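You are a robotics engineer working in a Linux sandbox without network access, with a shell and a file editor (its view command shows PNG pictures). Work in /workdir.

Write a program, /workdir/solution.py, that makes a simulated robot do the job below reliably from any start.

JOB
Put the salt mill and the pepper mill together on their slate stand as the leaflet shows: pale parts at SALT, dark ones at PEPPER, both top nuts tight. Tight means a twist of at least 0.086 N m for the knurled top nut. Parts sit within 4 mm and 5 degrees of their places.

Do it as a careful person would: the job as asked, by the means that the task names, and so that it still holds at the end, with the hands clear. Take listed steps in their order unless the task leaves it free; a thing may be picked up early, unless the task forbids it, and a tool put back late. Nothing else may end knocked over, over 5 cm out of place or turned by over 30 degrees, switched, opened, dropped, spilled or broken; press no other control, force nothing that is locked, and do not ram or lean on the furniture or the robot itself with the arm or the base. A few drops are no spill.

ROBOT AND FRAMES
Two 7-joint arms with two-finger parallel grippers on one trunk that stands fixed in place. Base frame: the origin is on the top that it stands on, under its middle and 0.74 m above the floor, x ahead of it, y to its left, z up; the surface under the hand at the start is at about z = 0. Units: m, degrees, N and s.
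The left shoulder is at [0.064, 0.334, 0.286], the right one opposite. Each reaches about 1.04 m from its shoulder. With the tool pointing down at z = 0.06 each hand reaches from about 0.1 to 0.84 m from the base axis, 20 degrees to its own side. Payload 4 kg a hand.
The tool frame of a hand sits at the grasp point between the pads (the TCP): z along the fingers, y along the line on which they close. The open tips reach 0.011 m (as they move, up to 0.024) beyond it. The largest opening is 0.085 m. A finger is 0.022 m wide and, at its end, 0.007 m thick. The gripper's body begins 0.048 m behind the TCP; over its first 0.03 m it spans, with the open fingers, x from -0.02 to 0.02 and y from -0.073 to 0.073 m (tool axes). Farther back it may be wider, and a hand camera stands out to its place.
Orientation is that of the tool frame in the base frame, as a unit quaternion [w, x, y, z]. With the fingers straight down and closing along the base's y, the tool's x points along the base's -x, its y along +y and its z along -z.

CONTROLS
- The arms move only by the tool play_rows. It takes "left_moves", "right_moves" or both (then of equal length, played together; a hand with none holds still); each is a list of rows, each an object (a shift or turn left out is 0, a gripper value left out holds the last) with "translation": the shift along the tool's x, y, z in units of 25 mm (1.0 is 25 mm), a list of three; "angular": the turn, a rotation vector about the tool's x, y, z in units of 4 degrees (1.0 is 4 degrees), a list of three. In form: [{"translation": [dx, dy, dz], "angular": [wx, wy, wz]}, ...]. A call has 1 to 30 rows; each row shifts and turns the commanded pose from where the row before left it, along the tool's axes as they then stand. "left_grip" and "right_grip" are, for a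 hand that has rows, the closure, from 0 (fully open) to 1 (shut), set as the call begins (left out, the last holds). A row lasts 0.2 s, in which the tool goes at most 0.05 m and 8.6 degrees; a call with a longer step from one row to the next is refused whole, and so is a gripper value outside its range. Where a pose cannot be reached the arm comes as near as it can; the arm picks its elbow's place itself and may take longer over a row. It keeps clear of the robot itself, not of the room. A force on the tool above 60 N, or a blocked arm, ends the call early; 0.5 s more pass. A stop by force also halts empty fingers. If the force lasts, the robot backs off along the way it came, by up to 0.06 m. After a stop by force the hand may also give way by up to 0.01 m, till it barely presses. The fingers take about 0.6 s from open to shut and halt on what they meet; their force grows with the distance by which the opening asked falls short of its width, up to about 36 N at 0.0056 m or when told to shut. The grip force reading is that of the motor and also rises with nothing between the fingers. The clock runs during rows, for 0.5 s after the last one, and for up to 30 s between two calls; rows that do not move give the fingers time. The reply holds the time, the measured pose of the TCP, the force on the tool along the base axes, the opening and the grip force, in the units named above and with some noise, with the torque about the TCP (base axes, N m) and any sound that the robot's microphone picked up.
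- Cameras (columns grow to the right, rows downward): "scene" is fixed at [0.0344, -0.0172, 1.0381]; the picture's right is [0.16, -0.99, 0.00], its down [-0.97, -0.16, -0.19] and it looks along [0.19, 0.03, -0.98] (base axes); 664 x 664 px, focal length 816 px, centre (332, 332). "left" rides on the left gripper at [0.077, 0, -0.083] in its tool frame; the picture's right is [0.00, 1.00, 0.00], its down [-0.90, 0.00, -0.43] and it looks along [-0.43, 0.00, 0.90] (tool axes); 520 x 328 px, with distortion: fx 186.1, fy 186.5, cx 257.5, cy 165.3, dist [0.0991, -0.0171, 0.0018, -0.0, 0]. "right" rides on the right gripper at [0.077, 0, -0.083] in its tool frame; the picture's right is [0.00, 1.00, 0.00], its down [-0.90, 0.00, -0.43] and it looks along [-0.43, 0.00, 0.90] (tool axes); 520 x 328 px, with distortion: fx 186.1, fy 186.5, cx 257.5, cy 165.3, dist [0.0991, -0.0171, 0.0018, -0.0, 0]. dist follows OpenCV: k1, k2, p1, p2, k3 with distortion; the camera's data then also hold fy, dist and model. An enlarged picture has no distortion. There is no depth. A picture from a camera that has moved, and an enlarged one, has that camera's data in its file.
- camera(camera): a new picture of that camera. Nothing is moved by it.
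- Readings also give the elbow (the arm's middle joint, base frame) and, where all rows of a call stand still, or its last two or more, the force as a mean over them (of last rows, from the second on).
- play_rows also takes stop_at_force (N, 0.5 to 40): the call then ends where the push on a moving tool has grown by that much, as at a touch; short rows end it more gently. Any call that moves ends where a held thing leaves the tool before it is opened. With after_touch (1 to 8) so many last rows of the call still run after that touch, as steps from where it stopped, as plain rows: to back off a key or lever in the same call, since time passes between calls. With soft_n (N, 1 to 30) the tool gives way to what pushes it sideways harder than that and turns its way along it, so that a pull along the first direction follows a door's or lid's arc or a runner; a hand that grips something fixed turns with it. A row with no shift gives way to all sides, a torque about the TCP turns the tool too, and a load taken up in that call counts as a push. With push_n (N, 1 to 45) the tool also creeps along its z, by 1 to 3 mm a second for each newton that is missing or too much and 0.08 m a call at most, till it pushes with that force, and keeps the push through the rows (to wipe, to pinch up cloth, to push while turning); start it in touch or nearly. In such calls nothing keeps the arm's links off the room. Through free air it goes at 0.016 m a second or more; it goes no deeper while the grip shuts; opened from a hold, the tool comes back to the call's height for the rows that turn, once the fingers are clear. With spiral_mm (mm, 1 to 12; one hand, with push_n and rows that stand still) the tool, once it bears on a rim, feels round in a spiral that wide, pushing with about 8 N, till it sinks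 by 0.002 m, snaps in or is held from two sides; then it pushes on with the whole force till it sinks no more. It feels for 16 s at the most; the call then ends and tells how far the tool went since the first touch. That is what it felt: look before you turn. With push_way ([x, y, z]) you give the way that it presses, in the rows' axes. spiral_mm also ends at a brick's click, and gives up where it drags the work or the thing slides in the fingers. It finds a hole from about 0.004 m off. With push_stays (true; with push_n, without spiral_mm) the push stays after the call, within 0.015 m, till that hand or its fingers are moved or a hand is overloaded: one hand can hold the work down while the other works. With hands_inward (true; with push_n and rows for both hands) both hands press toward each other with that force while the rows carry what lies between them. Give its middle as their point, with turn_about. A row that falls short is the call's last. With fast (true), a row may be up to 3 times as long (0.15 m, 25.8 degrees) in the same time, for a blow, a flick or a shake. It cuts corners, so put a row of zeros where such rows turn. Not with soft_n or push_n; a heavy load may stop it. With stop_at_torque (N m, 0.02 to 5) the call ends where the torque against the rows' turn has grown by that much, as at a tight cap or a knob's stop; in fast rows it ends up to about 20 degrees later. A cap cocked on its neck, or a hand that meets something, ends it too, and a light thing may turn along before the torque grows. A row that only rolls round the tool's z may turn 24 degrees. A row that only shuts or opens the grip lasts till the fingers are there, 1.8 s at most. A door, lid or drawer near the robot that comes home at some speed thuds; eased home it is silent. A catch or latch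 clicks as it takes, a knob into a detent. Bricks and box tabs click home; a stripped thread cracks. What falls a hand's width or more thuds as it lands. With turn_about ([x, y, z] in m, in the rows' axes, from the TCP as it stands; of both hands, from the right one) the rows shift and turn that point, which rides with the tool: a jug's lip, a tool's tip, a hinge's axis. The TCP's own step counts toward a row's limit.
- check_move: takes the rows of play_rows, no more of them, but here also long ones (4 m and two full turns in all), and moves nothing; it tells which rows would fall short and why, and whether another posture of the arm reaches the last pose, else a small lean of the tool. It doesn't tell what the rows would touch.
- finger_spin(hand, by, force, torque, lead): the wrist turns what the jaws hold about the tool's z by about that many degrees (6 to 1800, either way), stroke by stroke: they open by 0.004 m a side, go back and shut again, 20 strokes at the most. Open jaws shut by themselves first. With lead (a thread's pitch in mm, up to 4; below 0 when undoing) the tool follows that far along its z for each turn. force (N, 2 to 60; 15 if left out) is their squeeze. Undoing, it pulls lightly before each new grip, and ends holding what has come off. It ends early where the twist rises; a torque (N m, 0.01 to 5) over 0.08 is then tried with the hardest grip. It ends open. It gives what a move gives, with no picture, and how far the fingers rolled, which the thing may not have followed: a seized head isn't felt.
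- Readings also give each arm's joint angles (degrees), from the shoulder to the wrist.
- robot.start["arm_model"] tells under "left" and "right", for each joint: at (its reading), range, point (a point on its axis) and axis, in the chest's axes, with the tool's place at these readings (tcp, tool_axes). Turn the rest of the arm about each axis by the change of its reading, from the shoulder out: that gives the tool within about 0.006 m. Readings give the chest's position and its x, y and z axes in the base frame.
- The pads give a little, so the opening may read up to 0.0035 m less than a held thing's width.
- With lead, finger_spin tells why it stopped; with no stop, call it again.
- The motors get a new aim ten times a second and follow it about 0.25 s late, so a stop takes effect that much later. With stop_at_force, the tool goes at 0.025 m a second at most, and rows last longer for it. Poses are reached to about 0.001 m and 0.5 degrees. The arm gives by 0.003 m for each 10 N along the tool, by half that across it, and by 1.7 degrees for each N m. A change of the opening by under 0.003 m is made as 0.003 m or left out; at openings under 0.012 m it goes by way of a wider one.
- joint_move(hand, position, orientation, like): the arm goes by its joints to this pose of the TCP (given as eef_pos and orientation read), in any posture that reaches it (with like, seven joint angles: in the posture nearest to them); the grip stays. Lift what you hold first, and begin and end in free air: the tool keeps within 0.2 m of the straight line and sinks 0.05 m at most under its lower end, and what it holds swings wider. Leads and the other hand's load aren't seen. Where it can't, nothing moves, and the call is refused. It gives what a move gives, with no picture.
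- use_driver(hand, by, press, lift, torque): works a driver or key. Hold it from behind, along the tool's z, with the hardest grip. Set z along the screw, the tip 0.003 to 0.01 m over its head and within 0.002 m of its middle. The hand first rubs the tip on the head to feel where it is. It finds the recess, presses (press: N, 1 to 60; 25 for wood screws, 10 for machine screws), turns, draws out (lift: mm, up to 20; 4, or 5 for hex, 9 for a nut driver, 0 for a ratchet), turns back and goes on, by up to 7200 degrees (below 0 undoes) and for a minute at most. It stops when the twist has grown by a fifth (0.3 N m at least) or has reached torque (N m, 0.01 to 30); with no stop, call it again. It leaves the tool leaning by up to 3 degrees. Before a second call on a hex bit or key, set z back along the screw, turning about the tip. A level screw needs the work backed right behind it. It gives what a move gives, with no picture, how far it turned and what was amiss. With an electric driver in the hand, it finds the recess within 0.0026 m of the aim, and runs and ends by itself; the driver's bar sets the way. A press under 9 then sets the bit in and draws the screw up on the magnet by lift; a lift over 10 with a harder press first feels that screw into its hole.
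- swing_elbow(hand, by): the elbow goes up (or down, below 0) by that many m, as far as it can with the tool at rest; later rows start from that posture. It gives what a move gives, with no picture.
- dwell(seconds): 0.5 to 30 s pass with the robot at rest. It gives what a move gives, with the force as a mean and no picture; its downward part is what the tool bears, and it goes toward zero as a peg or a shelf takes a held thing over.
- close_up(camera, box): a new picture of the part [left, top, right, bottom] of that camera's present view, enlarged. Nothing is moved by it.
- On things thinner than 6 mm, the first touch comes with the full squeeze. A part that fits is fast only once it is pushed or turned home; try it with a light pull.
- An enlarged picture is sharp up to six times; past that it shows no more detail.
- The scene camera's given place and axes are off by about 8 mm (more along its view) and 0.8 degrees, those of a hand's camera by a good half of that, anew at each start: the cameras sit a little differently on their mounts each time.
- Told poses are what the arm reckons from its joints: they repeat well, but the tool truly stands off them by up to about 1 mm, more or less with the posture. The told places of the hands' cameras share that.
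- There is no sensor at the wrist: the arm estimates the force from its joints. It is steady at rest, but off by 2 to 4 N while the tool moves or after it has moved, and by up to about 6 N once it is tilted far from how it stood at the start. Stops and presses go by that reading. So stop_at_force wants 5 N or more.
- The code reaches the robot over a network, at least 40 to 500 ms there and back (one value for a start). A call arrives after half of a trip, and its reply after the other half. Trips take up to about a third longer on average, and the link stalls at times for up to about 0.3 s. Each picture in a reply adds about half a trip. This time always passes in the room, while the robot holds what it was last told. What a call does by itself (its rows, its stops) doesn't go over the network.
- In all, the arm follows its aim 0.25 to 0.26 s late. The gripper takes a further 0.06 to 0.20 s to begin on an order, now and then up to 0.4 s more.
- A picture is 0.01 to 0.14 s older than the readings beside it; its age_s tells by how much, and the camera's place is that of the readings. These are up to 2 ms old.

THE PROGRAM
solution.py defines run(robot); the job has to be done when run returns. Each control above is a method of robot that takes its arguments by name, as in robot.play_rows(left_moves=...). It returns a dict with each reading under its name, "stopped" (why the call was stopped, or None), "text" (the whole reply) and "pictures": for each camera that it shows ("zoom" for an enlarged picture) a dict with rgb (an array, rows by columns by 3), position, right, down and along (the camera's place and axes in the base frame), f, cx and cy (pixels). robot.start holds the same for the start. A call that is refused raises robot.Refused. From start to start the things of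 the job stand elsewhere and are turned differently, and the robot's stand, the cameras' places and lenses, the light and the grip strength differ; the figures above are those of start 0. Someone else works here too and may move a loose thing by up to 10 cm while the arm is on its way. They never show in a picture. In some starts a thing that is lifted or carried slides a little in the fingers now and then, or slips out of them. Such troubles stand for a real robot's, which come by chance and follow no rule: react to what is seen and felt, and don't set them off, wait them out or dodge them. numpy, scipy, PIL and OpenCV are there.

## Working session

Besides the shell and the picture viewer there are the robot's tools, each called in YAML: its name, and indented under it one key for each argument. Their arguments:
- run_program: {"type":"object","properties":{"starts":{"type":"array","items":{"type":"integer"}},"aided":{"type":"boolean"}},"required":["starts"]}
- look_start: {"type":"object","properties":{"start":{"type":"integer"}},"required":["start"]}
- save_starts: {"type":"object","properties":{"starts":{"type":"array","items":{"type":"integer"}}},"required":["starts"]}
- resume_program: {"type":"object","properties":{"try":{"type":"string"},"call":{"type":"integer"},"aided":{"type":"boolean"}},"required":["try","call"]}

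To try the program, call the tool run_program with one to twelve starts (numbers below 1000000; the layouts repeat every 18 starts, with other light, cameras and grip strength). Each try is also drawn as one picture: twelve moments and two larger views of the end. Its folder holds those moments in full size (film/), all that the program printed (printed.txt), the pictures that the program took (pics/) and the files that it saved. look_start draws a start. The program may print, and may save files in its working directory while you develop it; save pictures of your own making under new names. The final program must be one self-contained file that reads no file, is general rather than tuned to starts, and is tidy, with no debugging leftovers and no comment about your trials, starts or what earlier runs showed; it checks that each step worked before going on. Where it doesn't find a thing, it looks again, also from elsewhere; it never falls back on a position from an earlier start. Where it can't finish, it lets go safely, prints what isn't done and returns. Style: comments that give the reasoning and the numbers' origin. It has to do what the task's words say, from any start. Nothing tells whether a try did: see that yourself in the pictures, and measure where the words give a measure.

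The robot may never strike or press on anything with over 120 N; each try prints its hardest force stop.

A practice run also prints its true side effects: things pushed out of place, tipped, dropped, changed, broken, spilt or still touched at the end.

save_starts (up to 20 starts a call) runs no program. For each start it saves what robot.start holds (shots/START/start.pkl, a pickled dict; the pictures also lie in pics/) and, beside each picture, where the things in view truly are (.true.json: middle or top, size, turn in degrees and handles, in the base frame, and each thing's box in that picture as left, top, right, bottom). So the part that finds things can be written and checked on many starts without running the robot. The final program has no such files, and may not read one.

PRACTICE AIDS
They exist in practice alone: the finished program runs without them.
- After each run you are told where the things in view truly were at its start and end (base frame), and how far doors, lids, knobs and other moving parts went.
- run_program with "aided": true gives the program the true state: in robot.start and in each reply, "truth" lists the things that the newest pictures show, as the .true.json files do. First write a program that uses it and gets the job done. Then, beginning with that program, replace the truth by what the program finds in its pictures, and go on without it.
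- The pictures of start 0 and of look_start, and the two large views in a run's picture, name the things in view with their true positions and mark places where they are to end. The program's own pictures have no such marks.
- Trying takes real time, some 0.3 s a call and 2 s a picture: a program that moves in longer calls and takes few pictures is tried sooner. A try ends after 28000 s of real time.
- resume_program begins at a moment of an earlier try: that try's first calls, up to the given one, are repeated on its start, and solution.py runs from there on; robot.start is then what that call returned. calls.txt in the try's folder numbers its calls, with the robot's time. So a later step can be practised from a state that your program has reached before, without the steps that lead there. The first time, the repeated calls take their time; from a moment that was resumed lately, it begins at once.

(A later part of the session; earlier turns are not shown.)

```bash
cd /workdir/dev; cat src/10_geom.py src/20_arm.py src/30_space.py
```

```text
import contextlib
import copy
import functools
import itertools

import cv2
import numpy as np
from scipy.optimize import least_squares
from scipy.spatial.distance import cdist
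from scipy.spatial.transform import Rotation

# Lengths are in metres. Angles are in degrees, except inside rotation vectors.
UP = np.array([0.0, 0.0, 1.0])
HANDS = ("left", "right")
OTHER = {"left": "right", "right": "left"}


class Trouble(Exception):
    """A step did not work; the caller looks again and retries, or gives up."""


class NoWay(Trouble):
    """A move was not begun, since no free way was found."""


def unit(v):
    v = np.asarray(v, float)
    return v / np.maximum(np.linalg.norm(v, axis=-1, keepdims=True), 1e-12)


def length(v):
    return np.linalg.norm(v, axis=-1)


def turn(vector):
    return Rotation.from_rotvec(vector).as_matrix()


def turn_between(start, end):
    """Rotation vector, in the base frame, that takes one frame to the other."""
    return Rotation.from_matrix(end @ np.swapaxes(start, -1, -2)).as_rotvec()


def angle_between(a, b):
    return np.degrees(np.arccos(np.clip(np.sum(unit(a) * unit(b), -1), -1, 1)))


def wrap(angle, period=360.0):
    return (angle + period / 2) % period - period / 2


def heading(yaw):
    yaw = np.radians(yaw)
    return np.stack([np.cos(yaw), np.sin(yaw), np.zeros_like(yaw)], -1)


def azimuth(v):
    return np.degrees(np.arctan2(v[..., 1], v[..., 0]))


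def frame_about(axis):
    """A frame whose z is the given axis and whose y is level."""
    axis = unit(axis)
    y = heading(azimuth(axis) + 90)
    return np.column_stack([np.cross(y, axis), y, axis])


def tool_frame(yaw, lean=0.0):
    """Fingers down and closing level; the camera's side faces `yaw` and the wrist leans that way by `lean`."""
    yaw, lean = np.broadcast_arrays(np.asarray(yaw, float), np.radians(lean))
    side, cos, sin = heading(yaw), np.cos(lean)[..., None], np.sin(lean)[..., None]
    x, z = cos * side - sin * UP, -cos * UP - sin * side
    return np.stack([x, np.cross(z, x), z], -1)


def about_axis(axis, angle):
    """Rotation matrices about one unit axis for an array of angles in radians."""
    k = np.cross(np.eye(3), axis)
    angle = np.asarray(angle)[..., None, None]
    return np.eye(3) + np.sin(angle) * k + (1 - np.cos(angle)) * (k @ k)


class Pose:
    """Where a thing is: the origin of its own frame (the middle of its underside) and that frame."""

    def __init__(self, origin, frame=np.eye(3)):
        self.origin, self.frame = np.array(origin, float), frame
        self.axis = frame[:, 2]

    def place(self, points):
        return self.origin + points @ self.frame.T

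    def local(self, points):
        return (points - self.origin) @ self.frame

    def at(self, height):
        return self.origin + height * self.axis

    def moved(self, shift=np.zeros(3), twist=np.zeros(3), pivot=0.0):
        """Shifted, and turned about the point of its axis at the height `pivot`."""
        frame = turn(twist) @ self.frame
        return Pose(self.at(pivot) + shift - pivot * frame[:, 2], frame)

    def carrying(self, other):
        return Pose(self.place(other.origin), self.frame @ other.frame)

    def seeing(self, other):
        return Pose(self.local(other.origin), self.frame.T @ other.frame)

    def inverse(self):
        return self.seeing(Pose(np.zeros(3)))

    def raised(self, height):
        return Pose(self.origin + height * UP, self.frame)

    def spun(self, angle):
        """Turned about its own axis."""
        return Pose(self.origin, self.frame @ turn(np.radians(angle) * UP))


def steps(start, goal, step):
    """Poses along the straight way to the goal, at most `step` and 6 degrees apart."""
    shift, twist = goal.origin - start.origin, turn_between(start.frame, goal.frame)
    count = int(max(1, np.ceil(length(shift) / step), np.ceil(np.degrees(length(twist)) / 6)))
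    return [start.moved(shift * i / count, twist * i / count) for i in range(1, count + 1)]


def polyline(corners, step):
    return [pose for start, goal in zip(corners, corners[1:]) for pose in steps(start, goal, step)]


def stacked(poses):
    return np.array([pose.origin for pose in poses]), np.array([pose.frame for pose in poses])


# ---------------------------------------------------------------- the arms

MARGIN = 12                 # joint_move may pick another posture than the one asked for if that is nearer to a limit
SPARE = np.array([1, 1, 1, 0.25, 1, 1, 1])      # the elbow has few degrees to spare, so a quarter of any margin will do


class Arm:
    """Kinematics of one arm, from the model that the robot gives at the start. Works on batches."""

    def __init__(self, start, hand):
        model, chest = start["arm_model"][hand], np.array(start["chest axes"]).T
        self.low, self.high = np.array(model["range"]).T
        self.zero = np.array(model["at"])
        self.points = np.array(model["point"]) @ chest.T + start["chest position"]
        self.axes = unit(np.array(model["axis"]) @ chest.T)
        self.tcp = chest @ model["tcp"] + start["chest position"]
        self.frame = Rotation.from_matrix(chest @ np.array(model["tool_axes"]).T).as_matrix()
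        # At zero readings the arm stands straight up, with its axes along z and y by turns.
        self.tcp, self.frame, self.points, self.axes = (a[0] for a in self.forward(np.zeros(7)))
        self.zero = np.zeros(7)
        self.signs = np.sign(self.axes[np.arange(7), [2, 1, 2, 1, 2, 1, 2]])
        self.shoulder = np.append(self.points[0, :2], self.points[1, 2])
        self.upper, self.fore, self.last = np.diff(np.append(self.points[1::2, 2], self.tcp[2]))

    def forward(self, q):
        """TCP, tool frame, and a point and the direction of each joint's axis."""
        q = np.radians(np.atleast_2d(q) - self.zero)
        frame, shift = np.tile(np.eye(3), (len(q), 1, 1)), np.zeros((len(q), 3))
        points, axes = [], []
        for i in range(7):
            points.append(frame @ self.points[i] + shift)
            axes.append(frame @ self.axes[i])
            frame = frame @ about_axis(self.axes[i], q[:, i])
            shift = points[-1] - frame @ self.points[i]
        return frame @ self.tcp + shift, frame @ self.frame, np.stack(points, 1), np.stack(axes, 1)

    def track(self, q, tcp, frame, steps=3):
        """The nearest joint angles that bring the tool to the pose, and by how much they miss it."""
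        q = np.array(np.atleast_2d(q), float)
        for step in range(steps + 1):
            at, held, points, axes = self.forward(q)
            error = np.concatenate([tcp - at, 0.3 * turn_between(held, frame)], 1)
            if step == steps:
                return q, length(error)
            jacobian = np.concatenate([np.cross(axes, at[:, None] - points), 0.3 * axes], 2)
            normal = np.swapaxes(jacobian, 1, 2) @ jacobian + 1e-5 * np.eye(6)
            change = np.degrees(jacobian @ np.linalg.solve(normal, error[..., None]))[..., 0]
            q += change / np.maximum(1, np.abs(change).max(1, keepdims=True) / 20)

    def inverse(self, tcp, frame, swivels):
        """The postures for each pose and elbow swivel (0: elbow up), with the index of their pose.

        The wrist is always bent the same way, since straightening it to bend it the other way takes much room.
        """
        index, swivel, flip = (
            a.ravel() for a in np.meshgrid(np.arange(len(tcp)), np.radians(swivels), [1, -1], indexing="ij"))
        tcp, frame = tcp[index], frame[index]
        reach = tcp - self.last * frame[:, :, 2] - self.shoulder
        span, along = length(reach), unit(reach)
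        cos = np.clip((self.upper ** 2 + span ** 2 - self.fore ** 2) / (2 * self.upper * span), -1, 1)[:, None]
        top = unit(UP - along * along[:, 2:])
        out = top * np.cos(swivel)[:, None] + np.cross(along, top) * np.sin(swivel)[:, None]
        upper = cos * along + np.sqrt(1 - cos ** 2) * out
        fore = unit(reach - self.upper * upper)
        hinge = np.cross(out, along)
        shoulder, elbow = (np.stack([np.cross(hinge, z), hinge, z], -1) for z in (upper, fore))
        wrist = np.swapaxes(elbow, 1, 2) @ frame @ self.frame.T

        def zyz(m, flip):
            return [np.arctan2(flip * m[:, 1, 2], flip * m[:, 0, 2]), flip * np.arccos(np.clip(m[:, 2, 2], -1, 1)),
                    np.arctan2(flip * m[:, 2, 1], -flip * m[:, 2, 0])]

        bend = np.radians(angle_between(upper, fore))
        q = np.degrees(np.stack(zyz(shoulder, flip) + [bend] + zyz(wrist, self.signs[5]), 1)) * self.signs
        keep = self.slack(q) > 0
        if not keep.any():
            return q[keep], index[keep]
        q, miss = self.track(q[keep], tcp[keep], frame[keep])
        good = (miss < 0.001) & (self.slack(q) > 0)
        return q[good], index[keep][good]

    def usual(self, q):
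        """Whether the elbow is up and the hand not behind the trunk, as joint_move wants it.

        Nor may the shoulder's two swivel joints add up to half a turn: the only way back would lead round behind.
        """
        tcp, _, points, _ = self.forward(q)
        elbow, along = points[:, 3] - self.shoulder, unit(points[:, 5] - self.shoulder)
        return ((np.sum(elbow * (UP - along * along[:, 2:]), 1) > 0) & (tcp[:, 0] > -0.15)
                & (np.abs(q[:, [0, 2]] @ self.signs[[0, 2]]) < 165))

    def slack(self, q):
        """Degrees left to the nearest joint limit."""
        return (np.minimum(q - self.low, self.high - q) / SPARE).min(-1)


# ---------------------------------------------------------------- free space

FULL_OPENING = 0.085


def fingertip(opening):
    """How far the tips reach past the TCP: they swing on 57 mm links, from 11 mm open to 24 mm shut."""
    return np.sqrt(0.0572 ** 2 - (opening / 2 - 0.0055) ** 2) - 0.033


def hand_balls(opening):
    """The hand as rows of (x, y, z, radius) in the tool frame, as the other hand's camera measures it."""
    tip, pad = fingertip(opening), opening / 2
    share = opening / FULL_OPENING
    knuckle, crank = np.array([pad + 0.021, tip - 0.053]), np.array([0.052 + 0.008 * share, -0.067 - 0.024 * share])
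    half = [(x, pad + y, tip - z, 0) for x in (-0.011, 0, 0.011) for y in (0, 0.007) for z in (0, 0.012, 0.025)]
    half += [(x, pad + 0.007, tip - z, 0.007) for x in (-0.004, 0.004) for z in (0.013, 0.024, 0.035)]
    half += [(x, *(knuckle + s * (crank - knuckle)), 0.011) for x in (-0.009, 0.009) for s in (0, 0.33, 0.67, 1)]
    half += [(0, 0.011, -0.068, 0.021), (0, 0.026, -0.085, 0.022)]                  # palm
    half += [(-0.044, 0.009, z, 0.016) for z in (-0.099, -0.117)]                   # block opposite the camera
    half += [(0.082, 0.005, -0.103, 0.021), (0.062, 0.024, -0.158, 0.029)]          # camera, wrist module
    middle = [(0, 0, z, 0.04) for z in (-0.125, -0.16, -0.195, -0.23, -0.265)]      # body and wrist
    middle += [(0.05, 0, -0.12, 0.012), (0.062, 0, -0.158, 0.029)]
    return np.array(half + [(x, -y, z, r) for x, y, z, r in half] + middle, float)


def link_balls(points):
    """Centres and radii of balls that cover upper arm and forearm, with 8 mm for the arm model's error."""
    shoulder, elbow, wrist = points[:, 1:2], points[:, 3:4], points[:, 5:6]
    share = np.linspace(0, 1, 7)[1:, None]
    centres = np.concatenate([shoulder + share * (elbow - shoulder), elbow + share * (wrist - elbow)], 1)
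    return centres, np.array([62, 56, 56, 56, 62, 72, 62, 54, 50, 50, 54, 62]) / 1000


class Solid:
    """An obstacle: a box (three half sizes) or a cylinder (radius, half height), grown by `skin`."""

    def __init__(self, centre, half=(0, 0), frame=np.eye(3), skin=0.0):
        self.centre, self.half, self.frame, self.skin = np.array(centre, float), np.array(half), frame, skin

    @classmethod
    def rod(cls, start, end, radius):
        start, end = np.asarray(start, float), np.asarray(end, float)
        return cls((start + end) / 2, (0, length(end - start) / 2), frame_about(end - start), radius)

    def distance(self, points):
        x, y, z = np.abs(self.frame.T @ (points - self.centre).reshape(-1, 3).T)
        over = np.array([x, y, z] if len(self.half) == 3 else [np.sqrt(x * x + y * y), z]) - self.half[:, None]
        outside = np.sqrt(np.square(np.maximum(over, 0)).sum(0))
        return (outside + np.minimum(over.max(0), 0) - self.skin).reshape(points.shape[:-1])

    def corners(self):
        around = heading(np.arange(45, 405, 90.0)) * 2 ** 0.5 if len(self.half) == 3 else heading(np.arange(0, 360, 30.0))
        return self.centre + (np.vstack([around - UP, around + UP]) * self.half[[0, -2, -1]]) @ self.frame.T


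# The trunk as the cameras show it: a drum, a bracket across it, and a mast that leans back.
TRUNK = [Solid((0, 0, 0.028), (0.05, 0.028)), Solid((0, 0, 0.07), (0.036, 0.03)),
         Solid((-0.018, 0, 0.1), (0.091, 0.027, 0.012)), Solid.rod((0, 0, 0.11), (-0.23, 0, 1.1), 0.025)]


def column(arm):
    return [Solid.rod(arm.shoulder * [1, 1, 0], arm.shoulder, 0.05), Solid(arm.shoulder, skin=0.065)]


def gap(solids, centres, radii):
    """For each set of balls, the smallest distance to any of the solids."""
    smallest = np.full(len(centres), np.inf)
    low, high = centres.min((0, 1), initial=9), centres.max((0, 1), initial=-9)
    for solid in solids:
        apart = length(np.clip(solid.centre, low, high) - solid.centre) - length(solid.half) - solid.skin
        if apart < 0.12:
            smallest = np.minimum(smallest, (solid.distance(centres) - radii).min(1))
    return smallest


class Space:
    """Tells how much room one arm has among the solids, with its fingers at one opening and a load in them."""

    def __init__(self, arm, solids, opening, load=()):
        self.arm, self.solids = arm, solids
        self.balls = np.vstack([hand_balls(opening), np.reshape(load, (-1, 4))])
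        self.column = column(arm)

    def placed(self, tcp, frame):
        return tcp[:, None] + self.balls[:, :3] @ np.swapaxes(frame, 1, 2)

    def hand_room(self, tcp, frame, close=False):
        """Room round the hand alone. For `close` work the table does not count as long as it is not touched."""
        centres, radii = self.placed(tcp, frame), self.balls[:, 3]
        height = (centres[..., 2] - radii).min(1, initial=1)
        return np.minimum(gap(self.solids + self.column, centres, radii), height + close * (height > 0.0005))

    def way_room(self, tcps, frames, drop, below):
        """Room for the hand at the poses and, in the space `below`, on the way `drop` straight down; 0 if too little."""
        room = self.hand_room(tcps, frames)
        room[room < 0.008] = 0
        for depth in np.arange(drop, 0, -0.012):
            left = room > 0.004
            room[left] = np.minimum(room[left], below.hand_room(tcps[left] - depth * UP, frames[left], close=True))
        return room * (room > 0.004)

    def link_room(self, q):
        """Room round the links, and between the hand and its own upper arm."""
        tcp, frame, points, _ = self.arm.forward(q)
        centres, radii = link_balls(points)
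        room = np.minimum(gap(self.solids, centres, radii), (centres[..., 2] - radii).min(1))
        big = self.balls[:, 3] > 0.015
        hand = self.placed(tcp, frame)[:, big, None]
        own = (length(hand - centres[:, None, :4]) - radii[:4] - self.balls[big, 3, None]).min((1, 2))
        return np.minimum(np.minimum(room, own), gap(self.column, centres[:, -2:], radii[-2:]))

    def room(self, q):
        tcp, frame, _, _ = self.arm.forward(q)
        return np.minimum(self.hand_room(tcp, frame), self.link_room(q))

    def follow(self, q, tcps, frames):
        """Postures along a straight move. The robot's rows take the least joint motion, as `track` does."""
        postures, fine = [], np.ones(len(q), bool)
        for tcp, frame in zip(tcps, frames):
            before = q
            q, miss = self.arm.track(q, tcp, frame, 2)
            fine &= (miss < 0.001) & (self.arm.slack(q) > 6) & (np.abs(q - before).max(1) < 25)
            fine &= self.link_room(q) > 0.004
            postures.append(q)
        return np.array(postures), fine

    def route(self, start, goal, ceiling, attempts):
        """Joint waypoints from start to goal (two random trees, then shortcuts), or None."""
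        ends = self.room(np.array([start, goal]))

        def free(a, b):
            q = a + np.linspace(0, 1, int(np.abs(b - a).max() / 1.5) + 2)[:, None] * (b - a)
            away = np.abs(q[:, None] - [start, goal]).max(2)
            if self.arm.forward(q)[0][:, 2].max() > ceiling or not (self.arm.usual(q) | (away.min(1) < 30)).all():
                return False
            # 2 cm of room on the way, tapering to what the two ends have.
            return (self.room(q) >= np.minimum(0.02, (ends - 0.002 + 0.0006 * away).min(1))).all()

        if free(start, goal):
            return [goal]
        random = np.random.default_rng(0)
        trees = [([start], [None]), ([goal], [None])]
        for attempt in range(attempts):
            aim = start + random.random() * (goal - start) + random.normal(0, 8 + attempt / 12, 7)
            aim = np.clip(aim, self.arm.low + MARGIN * SPARE, self.arm.high - MARGIN * SPARE)
            joined = 0
            for nodes, parents in trees[::1 if attempt % 2 else -1]:
                near = int(np.argmin(length(np.array(nodes) - aim)))
                if not joined:
                    aim = nodes[near] + (aim - nodes[near]) * min(1, 45 / length(aim - nodes[near]))
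                if not free(nodes[near], aim):
                    break
                nodes.append(aim)
                parents.append(near)
                joined += 1
            if joined == 2:
                halves = []
                for nodes, parents in trees:
                    chain, at = [], len(nodes) - 1
                    while at is not None:
                        chain.append(nodes[at])
                        at = parents[at]
                    halves.append(chain)
                path, short = halves[0][::-1] + halves[1][1:], []
                while len(path) > 1:
                    path = path[next(i for i in range(len(path) - 1, 0, -1) if i == 1 or free(path[0], path[i])):]
                    short.append(path[0])
                return short
        return None
```

```bash
cd /workdir/dev; cat src/40_body.py src/50_shapes.py
```

```text
# ---------------------------------------------------------------- the robot's controls

class Body:
    """The robot's calls in terms of poses in the base frame."""

    def __init__(self, robot):
        self.robot, self.now = robot, robot.start
        self.arms = {hand: Arm(robot.start, hand) for hand in HANDS}
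        # Rows go on from the commanded pose, which the robot does not tell, so it is kept here.
        self.aim = {hand: self.pose(hand) for hand in HANDS}

    def pose(self, hand):
        w, x, y, z = self.now[hand + "_orientation"]
        return Pose(self.now[hand + "_eef_pos"], Rotation.from_quat([x, y, z, w]).as_matrix())

    def joints(self, hand):
        return np.array(self.now[hand + "_joint angles"])

    def opening(self, hand):
        return self.now[hand + "_opening"]

    def force(self, hand):
        return np.array(self.now[hand + "_contact_force"])

    def call(self, hand, control, aim=None, /, **arguments):
        """One moving call; returns why it stopped early, or None."""
        try:
            self.now = getattr(self.robot, control)(**arguments)
        except self.robot.Refused as why:
            raise Trouble(f"{control} was refused: {why}")
        self.aim[hand] = self.pose(hand) if aim is None or self.now["stopped"] else aim
        return self.now["stopped"]

    @staticmethod
    def insist(stop):
        """For moves through free air, which nothing should have stopped."""
        if stop:
            raise Trouble(stop)

    def play(self, hand, rows, aim=None, closure=None, **options):
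        if closure is not None:
            options[hand + "_grip"] = float(np.clip(closure, 0, 1))
        return self.call(hand, "play_rows", aim, **{hand + "_moves": rows}, **options)

    def glide(self, hand, poses, rest=0, **options):
        """One row to each of the poses, then `rest` rows that stand still."""
        poses, rows = [self.aim[hand]] + list(poses), []
        for before, after in zip(poses, poses[1:]):
            step = before.seeing(after)
            rows.append({"translation": (step.origin / 0.025).tolist(),
                         "angular": (Rotation.from_matrix(step.frame).as_rotvec(degrees=True) / 4).tolist()})
        rows += [{}] * rest
        for first in range(0, len(rows), 30):
            stop = self.play(hand, rows[first:first + 30], poses[min(first + 30, len(poses) - 1)], **options)
            if stop:
                return stop
        return None

    def line(self, hand, goal, step=0.02, **options):
        return self.glide(hand, steps(self.aim[hand], goal, step), **options)

    def hop(self, hand, q, goal):
        x, y, z, w = Rotation.from_matrix(goal.frame).as_quat().tolist()
        return self.call(hand, "joint_move", goal, hand=hand, position=goal.origin.tolist(), orientation=[w, x, y, z],
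                         like=q.tolist())

    def grip(self, hand, opening):
        return self.play(hand, [{}], self.aim[hand], closure=1 - opening / FULL_OPENING)

    def solids(self, hand):
        """Where that arm and its hand are now."""
        tool, opening = self.pose(hand), self.opening(hand)
        centres, radii = link_balls(self.arms[hand].forward(self.joints(hand))[2])
        pads = [Solid(tool.place([0, side * (opening / 2 + 0.0035), fingertip(opening) - 0.019]), (0.011, 0.0035, 0.019),
                      tool.frame) for side in (1, -1)]
        return (column(self.arms[hand]) + pads + [Solid(centre, skin=radius) for centre, radius in zip(centres[0], radii)]
                + [Solid(tool.place(ball[:3]), skin=ball[3]) for ball in hand_balls(opening) if ball[3] > 0.01])


# ---------------------------------------------------------------- what the things look like

class Turned:
    """A round part, given by its section: (radius, height) in mm, up the outside and back down the inside."""

    def __init__(self, name, section, bulk, grips, seat, tilt=180):
        self.name = name
        self.section = np.array(section) / 1000
        self.bulk = np.array(bulk) / 1000           # (radius, bottom, top) of cylinders that cover the part
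        self.grips = np.array(grips) / 1000         # bands to hold it by: (from, to, lowest height for the pads)
        self.seat = seat / 1000                     # height of its underside over the table in the finished mill
        self.tilt = tilt                            # the largest tilt at which it needs to be looked for
        self.radius, self.height = self.section.max(0)
        self.extent = max(self.radius, self.height / 2)
        sides = unit(np.roll(self.section, -1, 0) - self.section)
        self.normals = sides[:, ::-1] * [1, -1]
        self.sharp = np.sum(sides * np.roll(sides, 1, 0), 1) < 0.6
        self.filled = np.zeros((700, 700), np.uint8)                                 # 0.25 mm cells
        cv2.fillPoly(self.filled, [np.round(self.section * 4000).astype(np.int32) + [0, 8]], 1)
        self.filled = cv2.erode(self.filled, np.ones((3, 3), np.uint8))

    def width(self, grip):
        outside = self.section[1:np.argmax(self.section[:, 1]) + 1]
        return 2 * np.interp(np.linspace(grip[0], grip[1], 9), outside[:, 1], outside[:, 0]).max()

    def lowest(self, pose):
        """Height of the part's lowest point. The spindle's foot, which is not in its section, counts as 17 mm wide."""
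        return pose.origin[2] + (np.vstack([self.section, (0.0085, 0)]) @ [-length(pose.axis[:2]), pose.axis[2]]).min()

    def resting(self, tilt, yaw=0.0):
        """The pose in which it lies on the table with its middle over the origin and its top toward `yaw`."""
        frame = turn(np.radians(yaw) * UP) @ turn([0, np.radians(tilt), 0])
        pose = Pose(-self.height / 2 * frame[:, 2], frame)
        return pose.raised(-self.lowest(pose))

    def solids(self, pose):
        return [Solid(pose.at((low + high) / 2), (radius, (high - low) / 2), pose.frame) for radius, low, high in self.bulk]

    def balls(self, pose):
        """The part as rows of (x, y, z, radius)."""
        rows = []
        for radius, low, high in self.bulk:
            inset = min(radius, high - low) / 2
            heights = np.linspace(low + inset, high - inset, int((high - low) / max(radius, 0.008)) + 1)
            rows += [(*pose.at(height), radius) for height in heights]
        return np.array(rows)

    def unhidden(self, points, eye):
        reaches = np.geomspace(0.0008, self.height + 2 * self.radius, 36)[:, None, None]
        on_ray = points + reaches * unit(eye - points)
        column = np.minimum(length(on_ray[..., :2]) * 4000 + 0.5, 699).astype(int)
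        return ~self.filled[np.clip(on_ray[..., 2] * 4000 + 8.5, 0, 699).astype(int), column].any(0)

    def contour(self, eye, spacing):
        """Points and directions of the edges seen from `eye`, all in the part's own frame."""
        away, facing = max(length(eye[:2]), 1e-6), np.arctan2(eye[1], eye[0])
        points, tangents = [], []
        for i, (radius, height) in enumerate(self.section):
            count = max(10, int(2 * np.pi * radius / spacing))
            angle = (np.arange(count) + 0.5) * 2 * np.pi / count
            front = [n[0] * (away * np.cos(angle) - radius) + n[1] * (eye[2] - height) > 0
                     for n in self.normals[[i - 1, i]]]
            angle = facing + angle[((front[0] != front[1]) | (front[0] & self.sharp[i])) & (radius > 0)]
            points.append(np.stack([radius * np.cos(angle), radius * np.sin(angle), height + 0 * angle], 1))
            tangents.append(np.stack([-np.sin(angle), np.cos(angle), 0 * angle], 1))
            # The two lines along which the next face turns away from the eye.
            outward, upward = self.normals[i]
            cos = (radius - upward * (eye[2] - height) / outward) / away if abs(outward) > 1e-6 else 1
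            if abs(cos) < 1:
                ends = self.section[[i, (i + 1) % len(self.section)]]
                for angle in facing + np.array([1, -1]) * np.arccos(cos):
                    a, b = np.column_stack([ends[:, 0] * np.cos(angle), ends[:, 0] * np.sin(angle), ends[:, 1]])
                    count = int(round(length(np.cross(b - a, unit(eye - a))) / spacing))
                    points.append(a + (np.arange(count)[:, None] + 0.5) / max(count, 1) * (b - a))
                    tangents.append(np.tile(unit(b - a), (count, 1)))
        points, tangents = np.vstack(points), np.vstack(tangents)
        seen = self.unhidden(points, eye)
        return points[seen], tangents[seen]

    def surface(self, eye):
        """Points on faces that look toward the eye, for reading the part's colour."""
        share, angle = np.array([0.3, 0.7])[:, None, None], heading(np.arange(0, 360, 15.0))
        sides = np.roll(self.section, -1, 0) - self.section
        wide = length(sides) > 0.003
        spots = (self.section + share * sides)[:, wide].reshape(-1, 1, 2)
        normals = np.tile(self.normals[wide], (2, 1))[:, None]
        points, normals = ((a[..., :1] * angle + a[..., 1:] * UP).reshape(-1, 3) for a in (spots, normals))
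        return points[(np.sum(normals * unit(eye - points), 1) > 0.55) & self.unhidden(points, eye)]


class Drawn:
    """A slab (half length, half width, height), known by closed lines on it that show from above; all in mm."""

    def __init__(self, name, size, loops):
        self.name, self.size = name, np.array(size) / 1000
        self.radius, self.height = self.size[1:]
        self.lines = np.concatenate([np.stack([loop, np.roll(loop, -1, 0)], 1) for loop in loops]) / 1000

    def solids(self, pose):
        # 4 mm lower than it is, so that fingers may come as close to its top as to the table.
        return [Solid(pose.at(-0.004), self.size, pose.frame)]

    def contour(self, eye, spacing):
        return along_lines(self.lines, spacing)


def along_lines(lines, spacing):
    counts = np.maximum(1, length(lines[:, 1] - lines[:, 0]) / spacing).astype(int)
    share = np.concatenate([(np.arange(count) + 0.5) / count for count in counts])[:, None]
    start, end = np.repeat(lines, counts, 0).transpose(1, 0, 2)
    return start + share * (end - start), unit(end - start)


def rectangle(x, y, z, half_x, half_y):
    return np.array([(x + a * half_x, y + b * half_y, z) for a, b in ((1, 1), (-1, 1), (-1, -1), (1, -1))])


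def circle(x, y, z, radius):
    return np.array([x, y, z]) + radius * heading(np.arange(0, 360, 7.5))


# The sections were measured with the hand cameras, from several sides.
SPINDLE = Turned("spindle", [(0, 7), (16.2, 7), (16.2, 10), (11.2, 10), (11, 14.2), (4.3, 24.3), (2.9, 24.3), (2.9, 137),
                             (2.2, 137.7), (0, 137.7)],
                 bulk=[(10.3, 0, 7), (16.5, 7, 10), (11.5, 10, 24), (3, 24, 138)],
                 grips=[(92, 128, 90), (57, 93, 55), (30, 66, 28)], seat=28.5, tilt=96)
RING = Turned("grinding ring", [(12.4, 0), (18.5, 0), (18.5, 13.2), (12.4, 13.2)],
              bulk=[(18.5, 0, 14)], grips=[(0.5, 13, -5)], seat=38.5, tilt=90)
BARREL = Turned("barrel", [(20.5, 0), (27.4, 0), (28.6, 7.3), (28, 20.7), (24.4, 34), (23, 48), (22.8, 62), (24.9, 77),
                           (26.3, 89.7), (26, 91), (13.9, 91), (13.9, 25.8), (20.5, 25.8)],
                bulk=[(28.5, 0, 35), (26.3, 35, 91)], grips=[(84, 91, 75), (44, 70, 40), (6, 22, 5)], seat=26)
PLATE = Turned("drive plate", [(5.5, 0), (13, 0), (13, 4), (18.4, 4), (18.4, 11.8), (3.5, 11.8), (3.5, 2.6)],
               bulk=[(18.5, 0, 12)], grips=[(4, 11.8, 4.8)], seat=113)
HEAD = Turned("head", [(21.5, 0), (25, 0), (27.9, 8.6), (28.2, 18.9), (26.1, 28.7), (20, 35.8), (10, 39.2), (3.7, 39.2),
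                       (3.7, 10), (7, 7), (21.5, 7)],
              bulk=[(28.2, 0, 30), (25, 30, 39)], grips=[(9, 21, 4)], seat=117.5)
NUT = Turned("top nut", [(4.3, 0), (8.8, 0), (10, 1.3), (10, 11.2), (8, 15.2), (4, 16.7), (0, 17), (0, 12), (3.3, 12),
                         (3.3, 1)], bulk=[(10, 0, 17)], grips=[(1.3, 11.2, 2.5)], seat=157.5)
PARTS = (SPINDLE, RING, BARREL, PLATE, HEAD, NUT)        # in the leaflet's order
SHADED = (RING, BARREL, HEAD)                            # these come as a pale and a dark one
TIP, SOCKET_RIM = SPINDLE.seat + SPINDLE.height, 0.035
THREAD = 0.0056                                          # how far above its seat the nut rests before it is turned
# The stand's x points from the labels to the sockets.
SOCKETS = np.array([[0.0075, 0.0551, 0], [0.0075, -0.0551, 0]])
LABELS = np.array([[-0.0353, 0.0551, 0.0263], [-0.0353, -0.0551, 0.0263]])
MILLS = ("salt", "pepper")
STAND = Drawn("stand", (50, 100, 26), [loop for y in (55.1, -55.1) for loop in (
    circle(7.5, y, 35, 17.6), rectangle(7.5, y, 35, 7.6, 7.6), rectangle(-35.3, y, 26.3, 11.3, 30.1))])
BLOCK = Drawn("block", (30, 65, 17), [rectangle(0, 0, 17, 30, 65)] + [rectangle(0, y, 17, 7.6, 7.6) for y in (35, -35)])
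# Of the leaflet, which leans back by 20 degrees, only the lowest 8 cm show from above. Its origin is on its foot.
LEAFLET = Drawn("leaflet", (0, 210, 265), [np.array([(29, 210, 80), (0, 210, 0), (0, -210, 0), (29, -210, 80),
                                                     (0, -210, 0), (0, 210, 0)])])
```

```bash
cd /workdir/dev; cat src/60_vision.py src/65_scan.py
```

```text
# ---------------------------------------------------------------- pictures

FINE = 16           # slopes are kept as whole numbers, in sixteenths of the picture's grain
CLEAN = 0.0028      # the grain of a good picture's colour slopes; a poor camera in dim light has four times as much


def told_pose(picture):
    axes = np.column_stack([picture["right"], picture["down"], picture["along"]])
    return Pose(picture["position"], Rotation.from_matrix(axes).as_matrix())


def mounted(told, error):
    """A camera's true pose from its told one and the error of its mount (shift and turn in its own axes)."""
    return told.carrying(Pose(error[:3], turn(error[3:])))


def tones(rgb):
    """Logarithms make contrast the same in light and shade; the two colour ratios ignore shadows altogether."""
    red, green, blue = np.moveaxis(np.log(rgb.astype(np.float32) + 12), -1, 0)
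    return np.stack([(red + 2 * green + blue) / 4, red - green, green - blue], -1)


def slopes_of(rgb, blur):
    """The slopes of the tones to the right and downward, and their grain: the size that they have where all is plain."""
    smooth = cv2.GaussianBlur(tones(rgb), (0, 0), blur)
    slopes = [cv2.Sobel(smooth, cv2.CV_32F, *way) / 8 for way in ((1, 0), (0, 1))]
    return slopes, np.maximum(np.median(np.hypot(*slopes), (0, 1)), 0.002)


class View:
    """An enlarged picture (these have no distortion) with its camera."""

    def __init__(self, picture, told, error, target):
        self.told, self.camera = told, mounted(told, error)
        self.distance = max(self.camera.local(target)[2], 0.05)
        # The told centre counts from the picture's corner, pixel indices from the first pixel's middle.
        self.focal, self.centre = picture["f"], np.array([picture["cx"], picture["cy"]]) - 0.5
        self.size = np.array(picture["rgb"].shape[1::-1])
        self.screen = np.full(self.size[::-1], np.inf, np.float32)      # depth of what is known to block the view
        self.rgb = picture["rgb"]
        # A grainy picture is smoothed more; what grain is left is made up for by averaging along the contours.
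        self.blur = 0.9 * float(np.clip(slopes_of(self.rgb, 0.9)[1][2] / CLEAN, 1, 5)) ** 0.35
        slopes, grain = slopes_of(self.rgb, self.blur)
        self.graininess = max(1.2 * grain[2] / CLEAN, 1)
        self.slopes = [np.rint(FINE * slope / grain).astype(np.int16) for slope in slopes]
        self.maps = {}                  # kept by `edge_maps`, and shared with the view's copies

    def project(self, points, camera=None):
        seen = (camera or self.camera).local(points)
        return self.centre + self.focal * seen[..., :2] / np.maximum(seen[..., 2:], 1e-3)

    def scale(self, point):
        """Pixels a metre at that point."""
        return self.focal / max(self.camera.local(point)[2], 0.02)

    def behind(self, solids):
        """The same view, knowing that these solids hide what lies beyond them."""
        view = copy.copy(self)
        view.screen = np.full_like(self.screen, np.inf)
        rim = heading(np.arange(0, 360, 30.0)) @ self.camera.frame.T
        for solid in sorted(solids, key=lambda solid: -self.camera.local(solid.centre)[2]):
            points = (solid.corners()[:, None] + (solid.skin + 0.001) * rim).reshape(-1, 3)
            points = points[self.camera.local(points)[:, 2] > 0.03]
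            if len(points):
                hull = cv2.convexHull(np.clip(self.project(points), -2e4, 2e4).astype(np.int32))
                cv2.fillConvexPoly(view.screen, hull, float(self.camera.local(solid.centre)[2]))
        np.minimum(view.screen, self.screen, out=view.screen)
        return view

    def shows(self, points):
        """Which points lie in the picture with nothing known in front of them."""
        pixels = self.project(points)
        inside = ((pixels > 3) & (pixels < self.size - 4)).all(-1)
        column, row = np.moveaxis((pixels * inside[..., None]).astype(int), -1, 0)
        return inside & (self.camera.local(points)[..., 2] < self.screen[row, column])

    @staticmethod
    def sample(image, pixels):
        pixels = np.asarray(pixels, np.float32)
        return cv2.remap(image, pixels[..., 0], pixels[..., 1], cv2.INTER_LINEAR, borderMode=cv2.BORDER_REPLICATE)

    def brightness(self, points):
        """The logarithm of the brightness at those of the points that show."""
        column, row = np.rint(self.project(points[self.shows(points)])).astype(int).T
        return tones(self.rgb[row, column])[:, 0]

    def normals(self, points, tangents):
        along = unit(self.project(points + 1e-4 * tangents) - self.project(points))
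        return along[:, ::-1] * [1, -1]

    def across(self, pixels, normals, reach):
        """The slopes along and across each normal, in units of the grain, from -reach to reach pixels along it."""
        line = pixels[:, None] + np.arange(-reach, reach + 1)[:, None] * normals[:, None]
        right, down = (self.sample(slope, line) / np.float32(FINE) for slope in self.slopes)
        x, y = normals.T[:, :, None, None].astype(np.float32)
        return right * x + down * y, right * y - down * x


def edge_credit(strength):
    """0 for what grain alone gives (up to 2.5), nearing 1 for any clear edge."""
    over = np.maximum(strength - 2.5, 0)
    return over / (over + 2.5)


class Trace:
    """A shape's contour at one pose in one view, and the picture's edges across it."""

    def __init__(self, view, shape, pose, spacing=0.002):
        spacing = max(spacing, 2.5 / view.scale(pose.origin))
        points, tangents = shape.contour(pose.local(view.camera.origin), spacing)
        seen = view.shows(pose.place(points))
        # Any two lines pass for a thin shaft, so the wide part of a thing is also judged by itself.
        wide = length(points[:, :2]) > shape.radius / 4
        self.view, self.points, self.wide = view, points[seen], wide[seen]
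        self.share = min(seen.sum() / max(len(seen), 1), self.wide.sum() / max(wide.sum(), 1))
        self.pixels = view.project(pose.place(self.points))
        self.normals = view.normals(pose.place(self.points), tangents[seen] @ pose.frame.T)
        apart = cdist(self.pixels, self.pixels) * view.camera.local(pose.place(self.points))[:, 2:] / (spacing * view.focal)
        # Rims seen edge-on crowd their points onto one line, which must count only once.
        self.weights = 1 / np.exp(-2.5 * np.square(np.minimum(apart, 3))).sum(1)
        # Each point is averaged with two neighbours to either side on its own line.
        order = np.abs(np.arange(len(apart)) - np.arange(len(apart))[:, None])
        beside = (order <= 2) & (apart <= 1.5 * order) & (self.normals @ self.normals.T > 0.7)
        count = np.maximum(beside.sum(1, keepdims=True), 1)
        self.mixing = (beside * np.minimum(np.sqrt(count), view.graininess) / count).astype(np.float32)

    def offsets(self, pose, camera=None):
        """How far, in pixels along its normal, each point lies from here with the thing at another pose."""
        return np.sum((self.view.project(pose.place(self.points), camera) - self.pixels) * self.normals, 1)

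    def ridges(self, reach):
        """Credit for each crest of edge strength along the normals, zero between the crests."""
        square, skew = (np.square(np.tensordot(self.mixing, slope, 1)).sum(2)
                        for slope in self.view.across(self.pixels, self.normals, reach + 1))
        strength = np.sqrt(np.maximum(square - 3 * skew, 0))
        middle = strength[:, 1:-1]
        return edge_credit(middle) * ((middle >= strength[:, :-2]) & (middle > strength[:, 2:])), strength

    def nearest_edges(self, reach=4):
        """For each point the offset of the likeliest edge, to a fraction of a pixel, and its credit."""
        credit, strength = self.ridges(reach)
        places, rows = np.arange(-reach, reach + 1), np.arange(len(credit))
        best = np.argmax((credit > 0) * strength[:, 1:-1] * np.exp(-np.square(places / (0.6 * reach))), 1)
        before, at, after = (strength[rows, best + k] for k in range(3))
        return places[best] + np.clip((after - before) / (2 * (2 * at - before - after) + 1e-6), -0.5, 0.5), credit[rows, best]


def fit(views, shape, pose, freedoms, pivot=0.0, tries=2500):
    """The pose near `pose` at which the shape's contour lies best on the edges in all views.

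    `freedoms` are rows of (shift, turn) that span how far the pose may be off. Returns the pose, the share of the
    visible contour that has an edge under it, and the share of the contour that is visible in the best view.
    """
    freedoms, random = np.array(freedoms, float), np.random.default_rng(0)

    def posed(x):
        return pose.moved(*np.split(x @ freedoms, 2), pivot)

    def linear(x):
        traces = [Trace(view, shape, posed(x)) for view in views]
        traces = [trace for trace in traces if len(trace.points) >= 8]
        slopes = [np.column_stack([trace.offsets(posed(x + 0.01 * way)) / 0.01 for way in np.eye(len(x))])
                  for trace in traces]
        return traces, slopes

    # First by trial over the whole span, which stray edges cannot trap, in ever smaller spans.
    x, span = np.zeros(len(freedoms)), 1.0
    while True:
        traces, slopes = linear(x)
        if not traces:
            return pose, 0.0, 0.0
        slope = np.vstack(slopes)
        reach = int(min(span * np.abs(slope).sum(1).max(), 90)) + 2
        blur = max(1.0, span * np.sqrt(np.square(slope).sum(1).mean()) / tries ** (1 / len(x)))
        credit = np.vstack([trace.ridges(reach)[0] for trace in traces])
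        credit = np.max([np.roll(credit, k, 1) * np.exp(-0.5 * (k / blur) ** 2)
                         for k in range(-int(2 * blur), int(2 * blur) + 1)], 0)
        trials = np.vstack([0 * x, random.uniform(-span, span, (tries, len(x)))])
        columns = np.clip(np.rint(trials @ slope.T).astype(int) + reach, 0, 2 * reach)
        weights = np.hstack([trace.weights for trace in traces])
        scores = credit[np.arange(len(credit)), columns] @ weights / weights.sum() - 0.02 * np.square(x + trials).mean(1)
        x, span = x + trials[np.argmax(scores)], span * 0.4
        if blur <= 1.0:
            break
    # Then by least squares on the nearest edges.
    for reach in (4, 3, 3):
        traces, slopes = linear(x)
        if not traces:
            return pose, 0.0, 0.0
        slope = np.vstack(slopes)
        offset, credit = np.hstack([trace.nearest_edges(reach) for trace in traces])
        step = 0 * x
        for _ in range(4):
            weight = credit / (1 + np.square((offset - slope @ step) / 0.8))
            step = np.linalg.solve(slope.T @ (weight[:, None] * slope) + 4 * np.eye(len(x)),
                                   slope.T @ (weight * offset) - 4 * x)
        x = x + step
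    # The sections are good to about 0.3 mm, the edges to the width of the smoothing.
    allowed = np.hstack([np.full(len(trace.points), trace.view.blur + 0.0003 * trace.view.scale(pose.origin))
                         for trace in traces])
    agree = np.minimum(1, 1.5 * credit) * np.exp(-0.5 * np.square((offset - slope @ step) / allowed))
    weights, wide = np.hstack([(trace.weights, trace.wide) for trace in traces])
    match = min(np.average(agree, weights=weights), np.average(agree, weights=weights * wide) if wide.sum() > 30 else 1)
    return posed(x), match, max(trace.share for trace in traces)


def shifts(*ways):
    return [np.append(way, np.zeros(3)) for way in ways]


def twists(*ways):
    return [np.append(np.zeros(3), np.radians(way)) for way in ways]


def on_table(reach):
    return shifts([reach, 0, 0], [0, reach, 0])


def anywhere(reach):
    return shifts(*reach * np.eye(3))


def tipped(pose, angle):
    return twists(angle * pose.frame[:, 0], angle * pose.frame[:, 1])


def shade(views, shape, pose):
    """The logarithm of how much brighter the part is than the table round it."""
    shades = []
    for view in views:
        spots = (pose.place(shape.surface(pose.local(view.camera.origin))),
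                 pose.origin * [1, 1, 0] + (shape.radius + 0.025) * heading(np.arange(0, 360, 10.0)))
        part, table = map(view.brightness, spots)
        if min(len(part), len(table)) > 10:
            shades.append(np.median(part) - np.median(table))
    return np.median(shades) if shades else 0.0


def foot_scores(view, pose):
    """How well each turn from 0 to 89 degrees of the spindle's square foot explains a view of it from the side.

    Three upright edges show: both sides, and the nearest corner with its two bevel lines. The faces between are plain.
    """
    eye = pose.local(view.camera.origin)
    toward = unit(eye * [1, 1, 0])
    side, across = np.cross(UP, toward), np.arange(-140, 141) / 1e4
    band = across[:, None] * side + np.linspace(0.002, 0.005, 9)[:, None, None] * UP
    profile = view.sample(tones(view.rgb), view.project(pose.place(band))).mean(0)
    slope = length(np.gradient(cv2.GaussianBlur(profile, (1, 13), 0, sigmaY=2), axis=0))
    credit = slope / (slope + 0.01)
    # The foot is 14 mm square with 0.6 mm bevels: eight corners, 9.4 mm from its middle.
    corners = 0.0094 * heading(np.arange(90.0)[:, None] + (np.arange(45, 360, 90)[:, None] + [-2.6, 2.6]).ravel())
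    at = corners @ side / (1 - corners @ toward / length(eye))
    edges = np.column_stack([at.min(1), np.take_along_axis(at, np.argsort(corners @ toward, 1)[:, -2:], 1), at.max(1)])
    faces = edges[:, :1] + np.linspace(0, 1, 60) * (edges[:, 3:] - edges[:, :1])
    plain = np.abs(faces[:, :, None] - edges[:, None]).min(2) > 0.001
    offsets = np.arange(-15, 16)[:, None, None] / 1e4
    scores = np.interp(edges + offsets, across, credit).mean(2) - (np.interp(faces + offsets, across, credit) * plain).max(2) / 2
    return (scores - 0.1 * np.square(offsets[..., 0] / 0.0015)).max(0)


def calibrate(views, pose, error, doubt):
    """The error of one camera's mount and the stand's pose that best explain that camera's views of the stand.

    `doubt` is how far, in metres, the stand may lie from `pose`. Returns both and the number of views that agree.
    """
    spread = np.repeat([0.008, 0.015, doubt, min(doubt, 0.002), 4 * doubt], [3, 3, 2, 1, 1])
    x, used = np.append(error, np.zeros(4)), []

    def stand(x):
        return pose.moved(x[6:9], x[9] * UP)

    for reach in (0.02, 0.005, 0.002):
        used = []
        for view in views:
            view.camera = mounted(view.told, x[:6])
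            seen, match, share = fit([view], STAND, stand(x), anywhere(reach) + twists(200 * reach * UP))
            if match > 0.5 and share > 0.4:
                trace = Trace(view, STAND, seen)
                used.append((trace, *trace.nearest_edges(3)))

        def misses(x):
            return np.concatenate([x / spread] + [(trace.offsets(stand(x), mounted(trace.view.told, x[:6])) - offset) * credit
                                                  for trace, offset, credit in used])

        x = least_squares(misses, x, loss="soft_l1", x_scale=spread).x
    for view in views:
        view.camera = mounted(view.told, x[:6])
    return x[:6], stand(x), len(used)


# ---------------------------------------------------------------- searching pictures for a shape

@functools.lru_cache(maxsize=None)
def outlines(shape):
    """48 points of the contour and their directions, for an eye in the shape's xz plane at 0, 4 ... 180 degrees off z."""
    table = []
    for angle in np.radians(np.arange(0.1, 181, 4)):
        eye = 0.4 * np.array([np.sin(angle), 0, np.cos(angle)]) + shape.height / 2 * UP
        contour = np.array(shape.contour(eye, 0.001))
        table.append(contour[:, np.linspace(0, contour.shape[1] - 1, 48).astype(int)])
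    return np.array(table, np.float32)


def edge_maps(view, step):
    """The view's edges, and for twelve directions how near (in percent) each pixel lies to an edge that runs so."""
    if view.maps.get("step") != step:
        channel = np.argmax(np.hypot(*view.slopes), 2)[..., None]
        right, down = (np.take_along_axis(slope, channel, 2)[..., 0] for slope in view.slopes)
        crest = cv2.Canny(right, down, 3 * FINE, 5 * FINE, L2gradient=True) > 0
        runs = np.degrees(np.arctan2(right, -down))
        apart = np.array([distance_to(crest & (np.abs(wrap(runs - way, 180)) < 16)) for way in range(0, 180, 15)])
        # Trial poses lie `step` apart, so an edge counts from nearly that far. What clutter alone gives is taken off.
        blur = float(0.6 * step * view.focal / view.distance)
        near = np.exp(-0.5 * np.square(np.minimum(apart / blur, 6)))
        near -= cv2.GaussianBlur(near.mean(0), (0, 0), 4 * blur)
        view.maps.update(step=step, edges=(crest, np.rint(100 * near).astype(np.int8)))
    return view.maps["edges"]


def distance_to(mask):
    return cv2.distanceTransform((~mask).astype(np.uint8), cv2.DIST_L2, 3)


def rate(view, near, shape, origins, frames, stride):
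    """For many poses at once: the summed nearness of the outline to edges, and the share of it that shows."""
    camera, table = view.camera, outlines(shape)[:, :, ::stride]
    origins = camera.local(origins).astype(np.float32)
    frames = (camera.frame.T @ frames).astype(np.float32)
    if isinstance(shape, Turned):
        axis = frames[:, :, 2]
        eye = -origins - shape.height / 2 * axis
        side = unit(np.cross(axis, eye))
        frames = np.stack([np.cross(side, axis), side, axis], -1).astype(np.float32)
        table = table[np.rint(angle_between(axis, eye) / 4).astype(int)]
    else:
        table = table[:1]
    x, y, z = np.moveaxis(frames @ np.swapaxes(table[:, 0], 1, 2) + origins[:, :, None], 1, 0)
    u, v, w = np.moveaxis(frames @ np.swapaxes(table[:, 1], 1, 2), 1, 0)
    z = np.maximum(z, 0.01)
    direction = np.rint(np.arctan2(v * z - y * w, u * z - x * w) * (12 / np.pi)).astype(int) % 12
    column, row = (np.rint(float(middle) + view.focal * a / z).astype(int) for middle, a in zip(view.centre, (x, y)))
    shows = (column >= 0) & (column < view.size[0]) & (row >= 0) & (row < view.size[1])
    column, row = column * shows, row * shows
    shows &= z < view.screen[row, column]
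    return (near[direction, row, column] * shows).mean(1) / 100, shows.mean(1)


def scan(views, shape, spots, step, rests, count):
    """The likeliest poses, 2 cm apart at least, among all `rests` put at all `spots`; as pairs of score and pose."""
    middles, inside, busy = spots + rests[0].at(shape.height / 2), [], 0
    maps = [edge_maps(view, step) for view in views]
    for view, (crest, _) in zip(views, maps):
        pixels, depth = view.project(middles), view.camera.local(middles)[:, 2]
        reach, nearest = shape.radius * view.focal / np.maximum(depth, 0.05), np.clip(pixels, 0, view.size - 1).astype(int)
        inside.append(length(pixels - nearest) < reach)
        # Bare table need not be searched: a thing has edges within its radius in most views that could show it.
        gaps = distance_to(crest & np.isinf(view.screen))[nearest[:, 1], nearest[:, 0]]
        busy = busy + view.shows(middles) * ((gaps < reach + 3) - 0.4)
    worth = np.flatnonzero((busy > 0) | (spots[:, 2] > 0))
    spot, rest = (a.ravel() for a in np.meshgrid(worth, np.arange(len(rests)), indexing="ij"))
    offsets, frames = stacked(rests)
    # A quarter of the outline sorts out most poses; the rest get all of it.
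    for stride, keep in ((4, 3000), (1, 1000)):
        credit, share = np.zeros((2, len(spot)))
        for view, (_, near), within in zip(views, maps, inside):
            chosen = np.flatnonzero(within[spot])
            for batch in np.array_split(chosen, len(chosen) // 4000 + 1):
                origins = spots[spot[batch]] + offsets[rest[batch]]
                gain, shows = rate(view, near, shape, origins, frames[rest[batch]], stride)
                credit[batch] += gain
                share[batch] += shows
        scores = credit / (share + 0.5)
        best = np.argsort(-scores)[:keep]
        spot, rest, scores = spot[best], rest[best], scores[best]
    found = []
    while len(spot) and len(found) < count:
        found.append((scores[0], Pose(spots[spot[0]] + offsets[rest[0]], frames[rest[0]])))
        apart = length(spots[spot] - spots[spot[0]]) > 0.02
        spot, rest, scores = spot[apart], rest[apart], scores[apart]
    return found


def best_first(pairs):
    return sorted(pairs, key=lambda pair: -pair[0])


def likely_poses(views, shape, spots, step, count):
    """A part's likeliest poses at these spots, lying any way, fitted to the views; as pairs of match and pose."""
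    # Turning by this angle moves its ends by about two steps.
    angle, found = min(30, np.degrees(2.3 * step / shape.extent)), []
    for tilt in np.linspace(0, shape.tilt, 2 * int(shape.tilt / angle / 2 + 0.8) + 1):
        yaws = np.linspace(0, 360, int(360 / angle * np.sin(np.radians(tilt))) + 1, endpoint=False)
        found += scan(views, shape, spots, step, [shape.resting(tilt, yaw) for yaw in yaws], count)
    fitted = [fit(views, shape, pose, anywhere(1.2 * step) + tipped(pose, 0.7 * angle), shape.height / 2)
              for _, pose in best_first(found)[:4 * count + 3]]
    return best_first((match * min(1, share / 0.5), pose) for pose, match, share in fitted)


def grid(low, high, step):
    """Points on the table."""
    x, y = np.meshgrid(np.arange(low[0], high[0], step), np.arange(low[1], high[1], step))
    return np.column_stack([x.ravel(), y.ravel(), np.zeros(x.size)])
```

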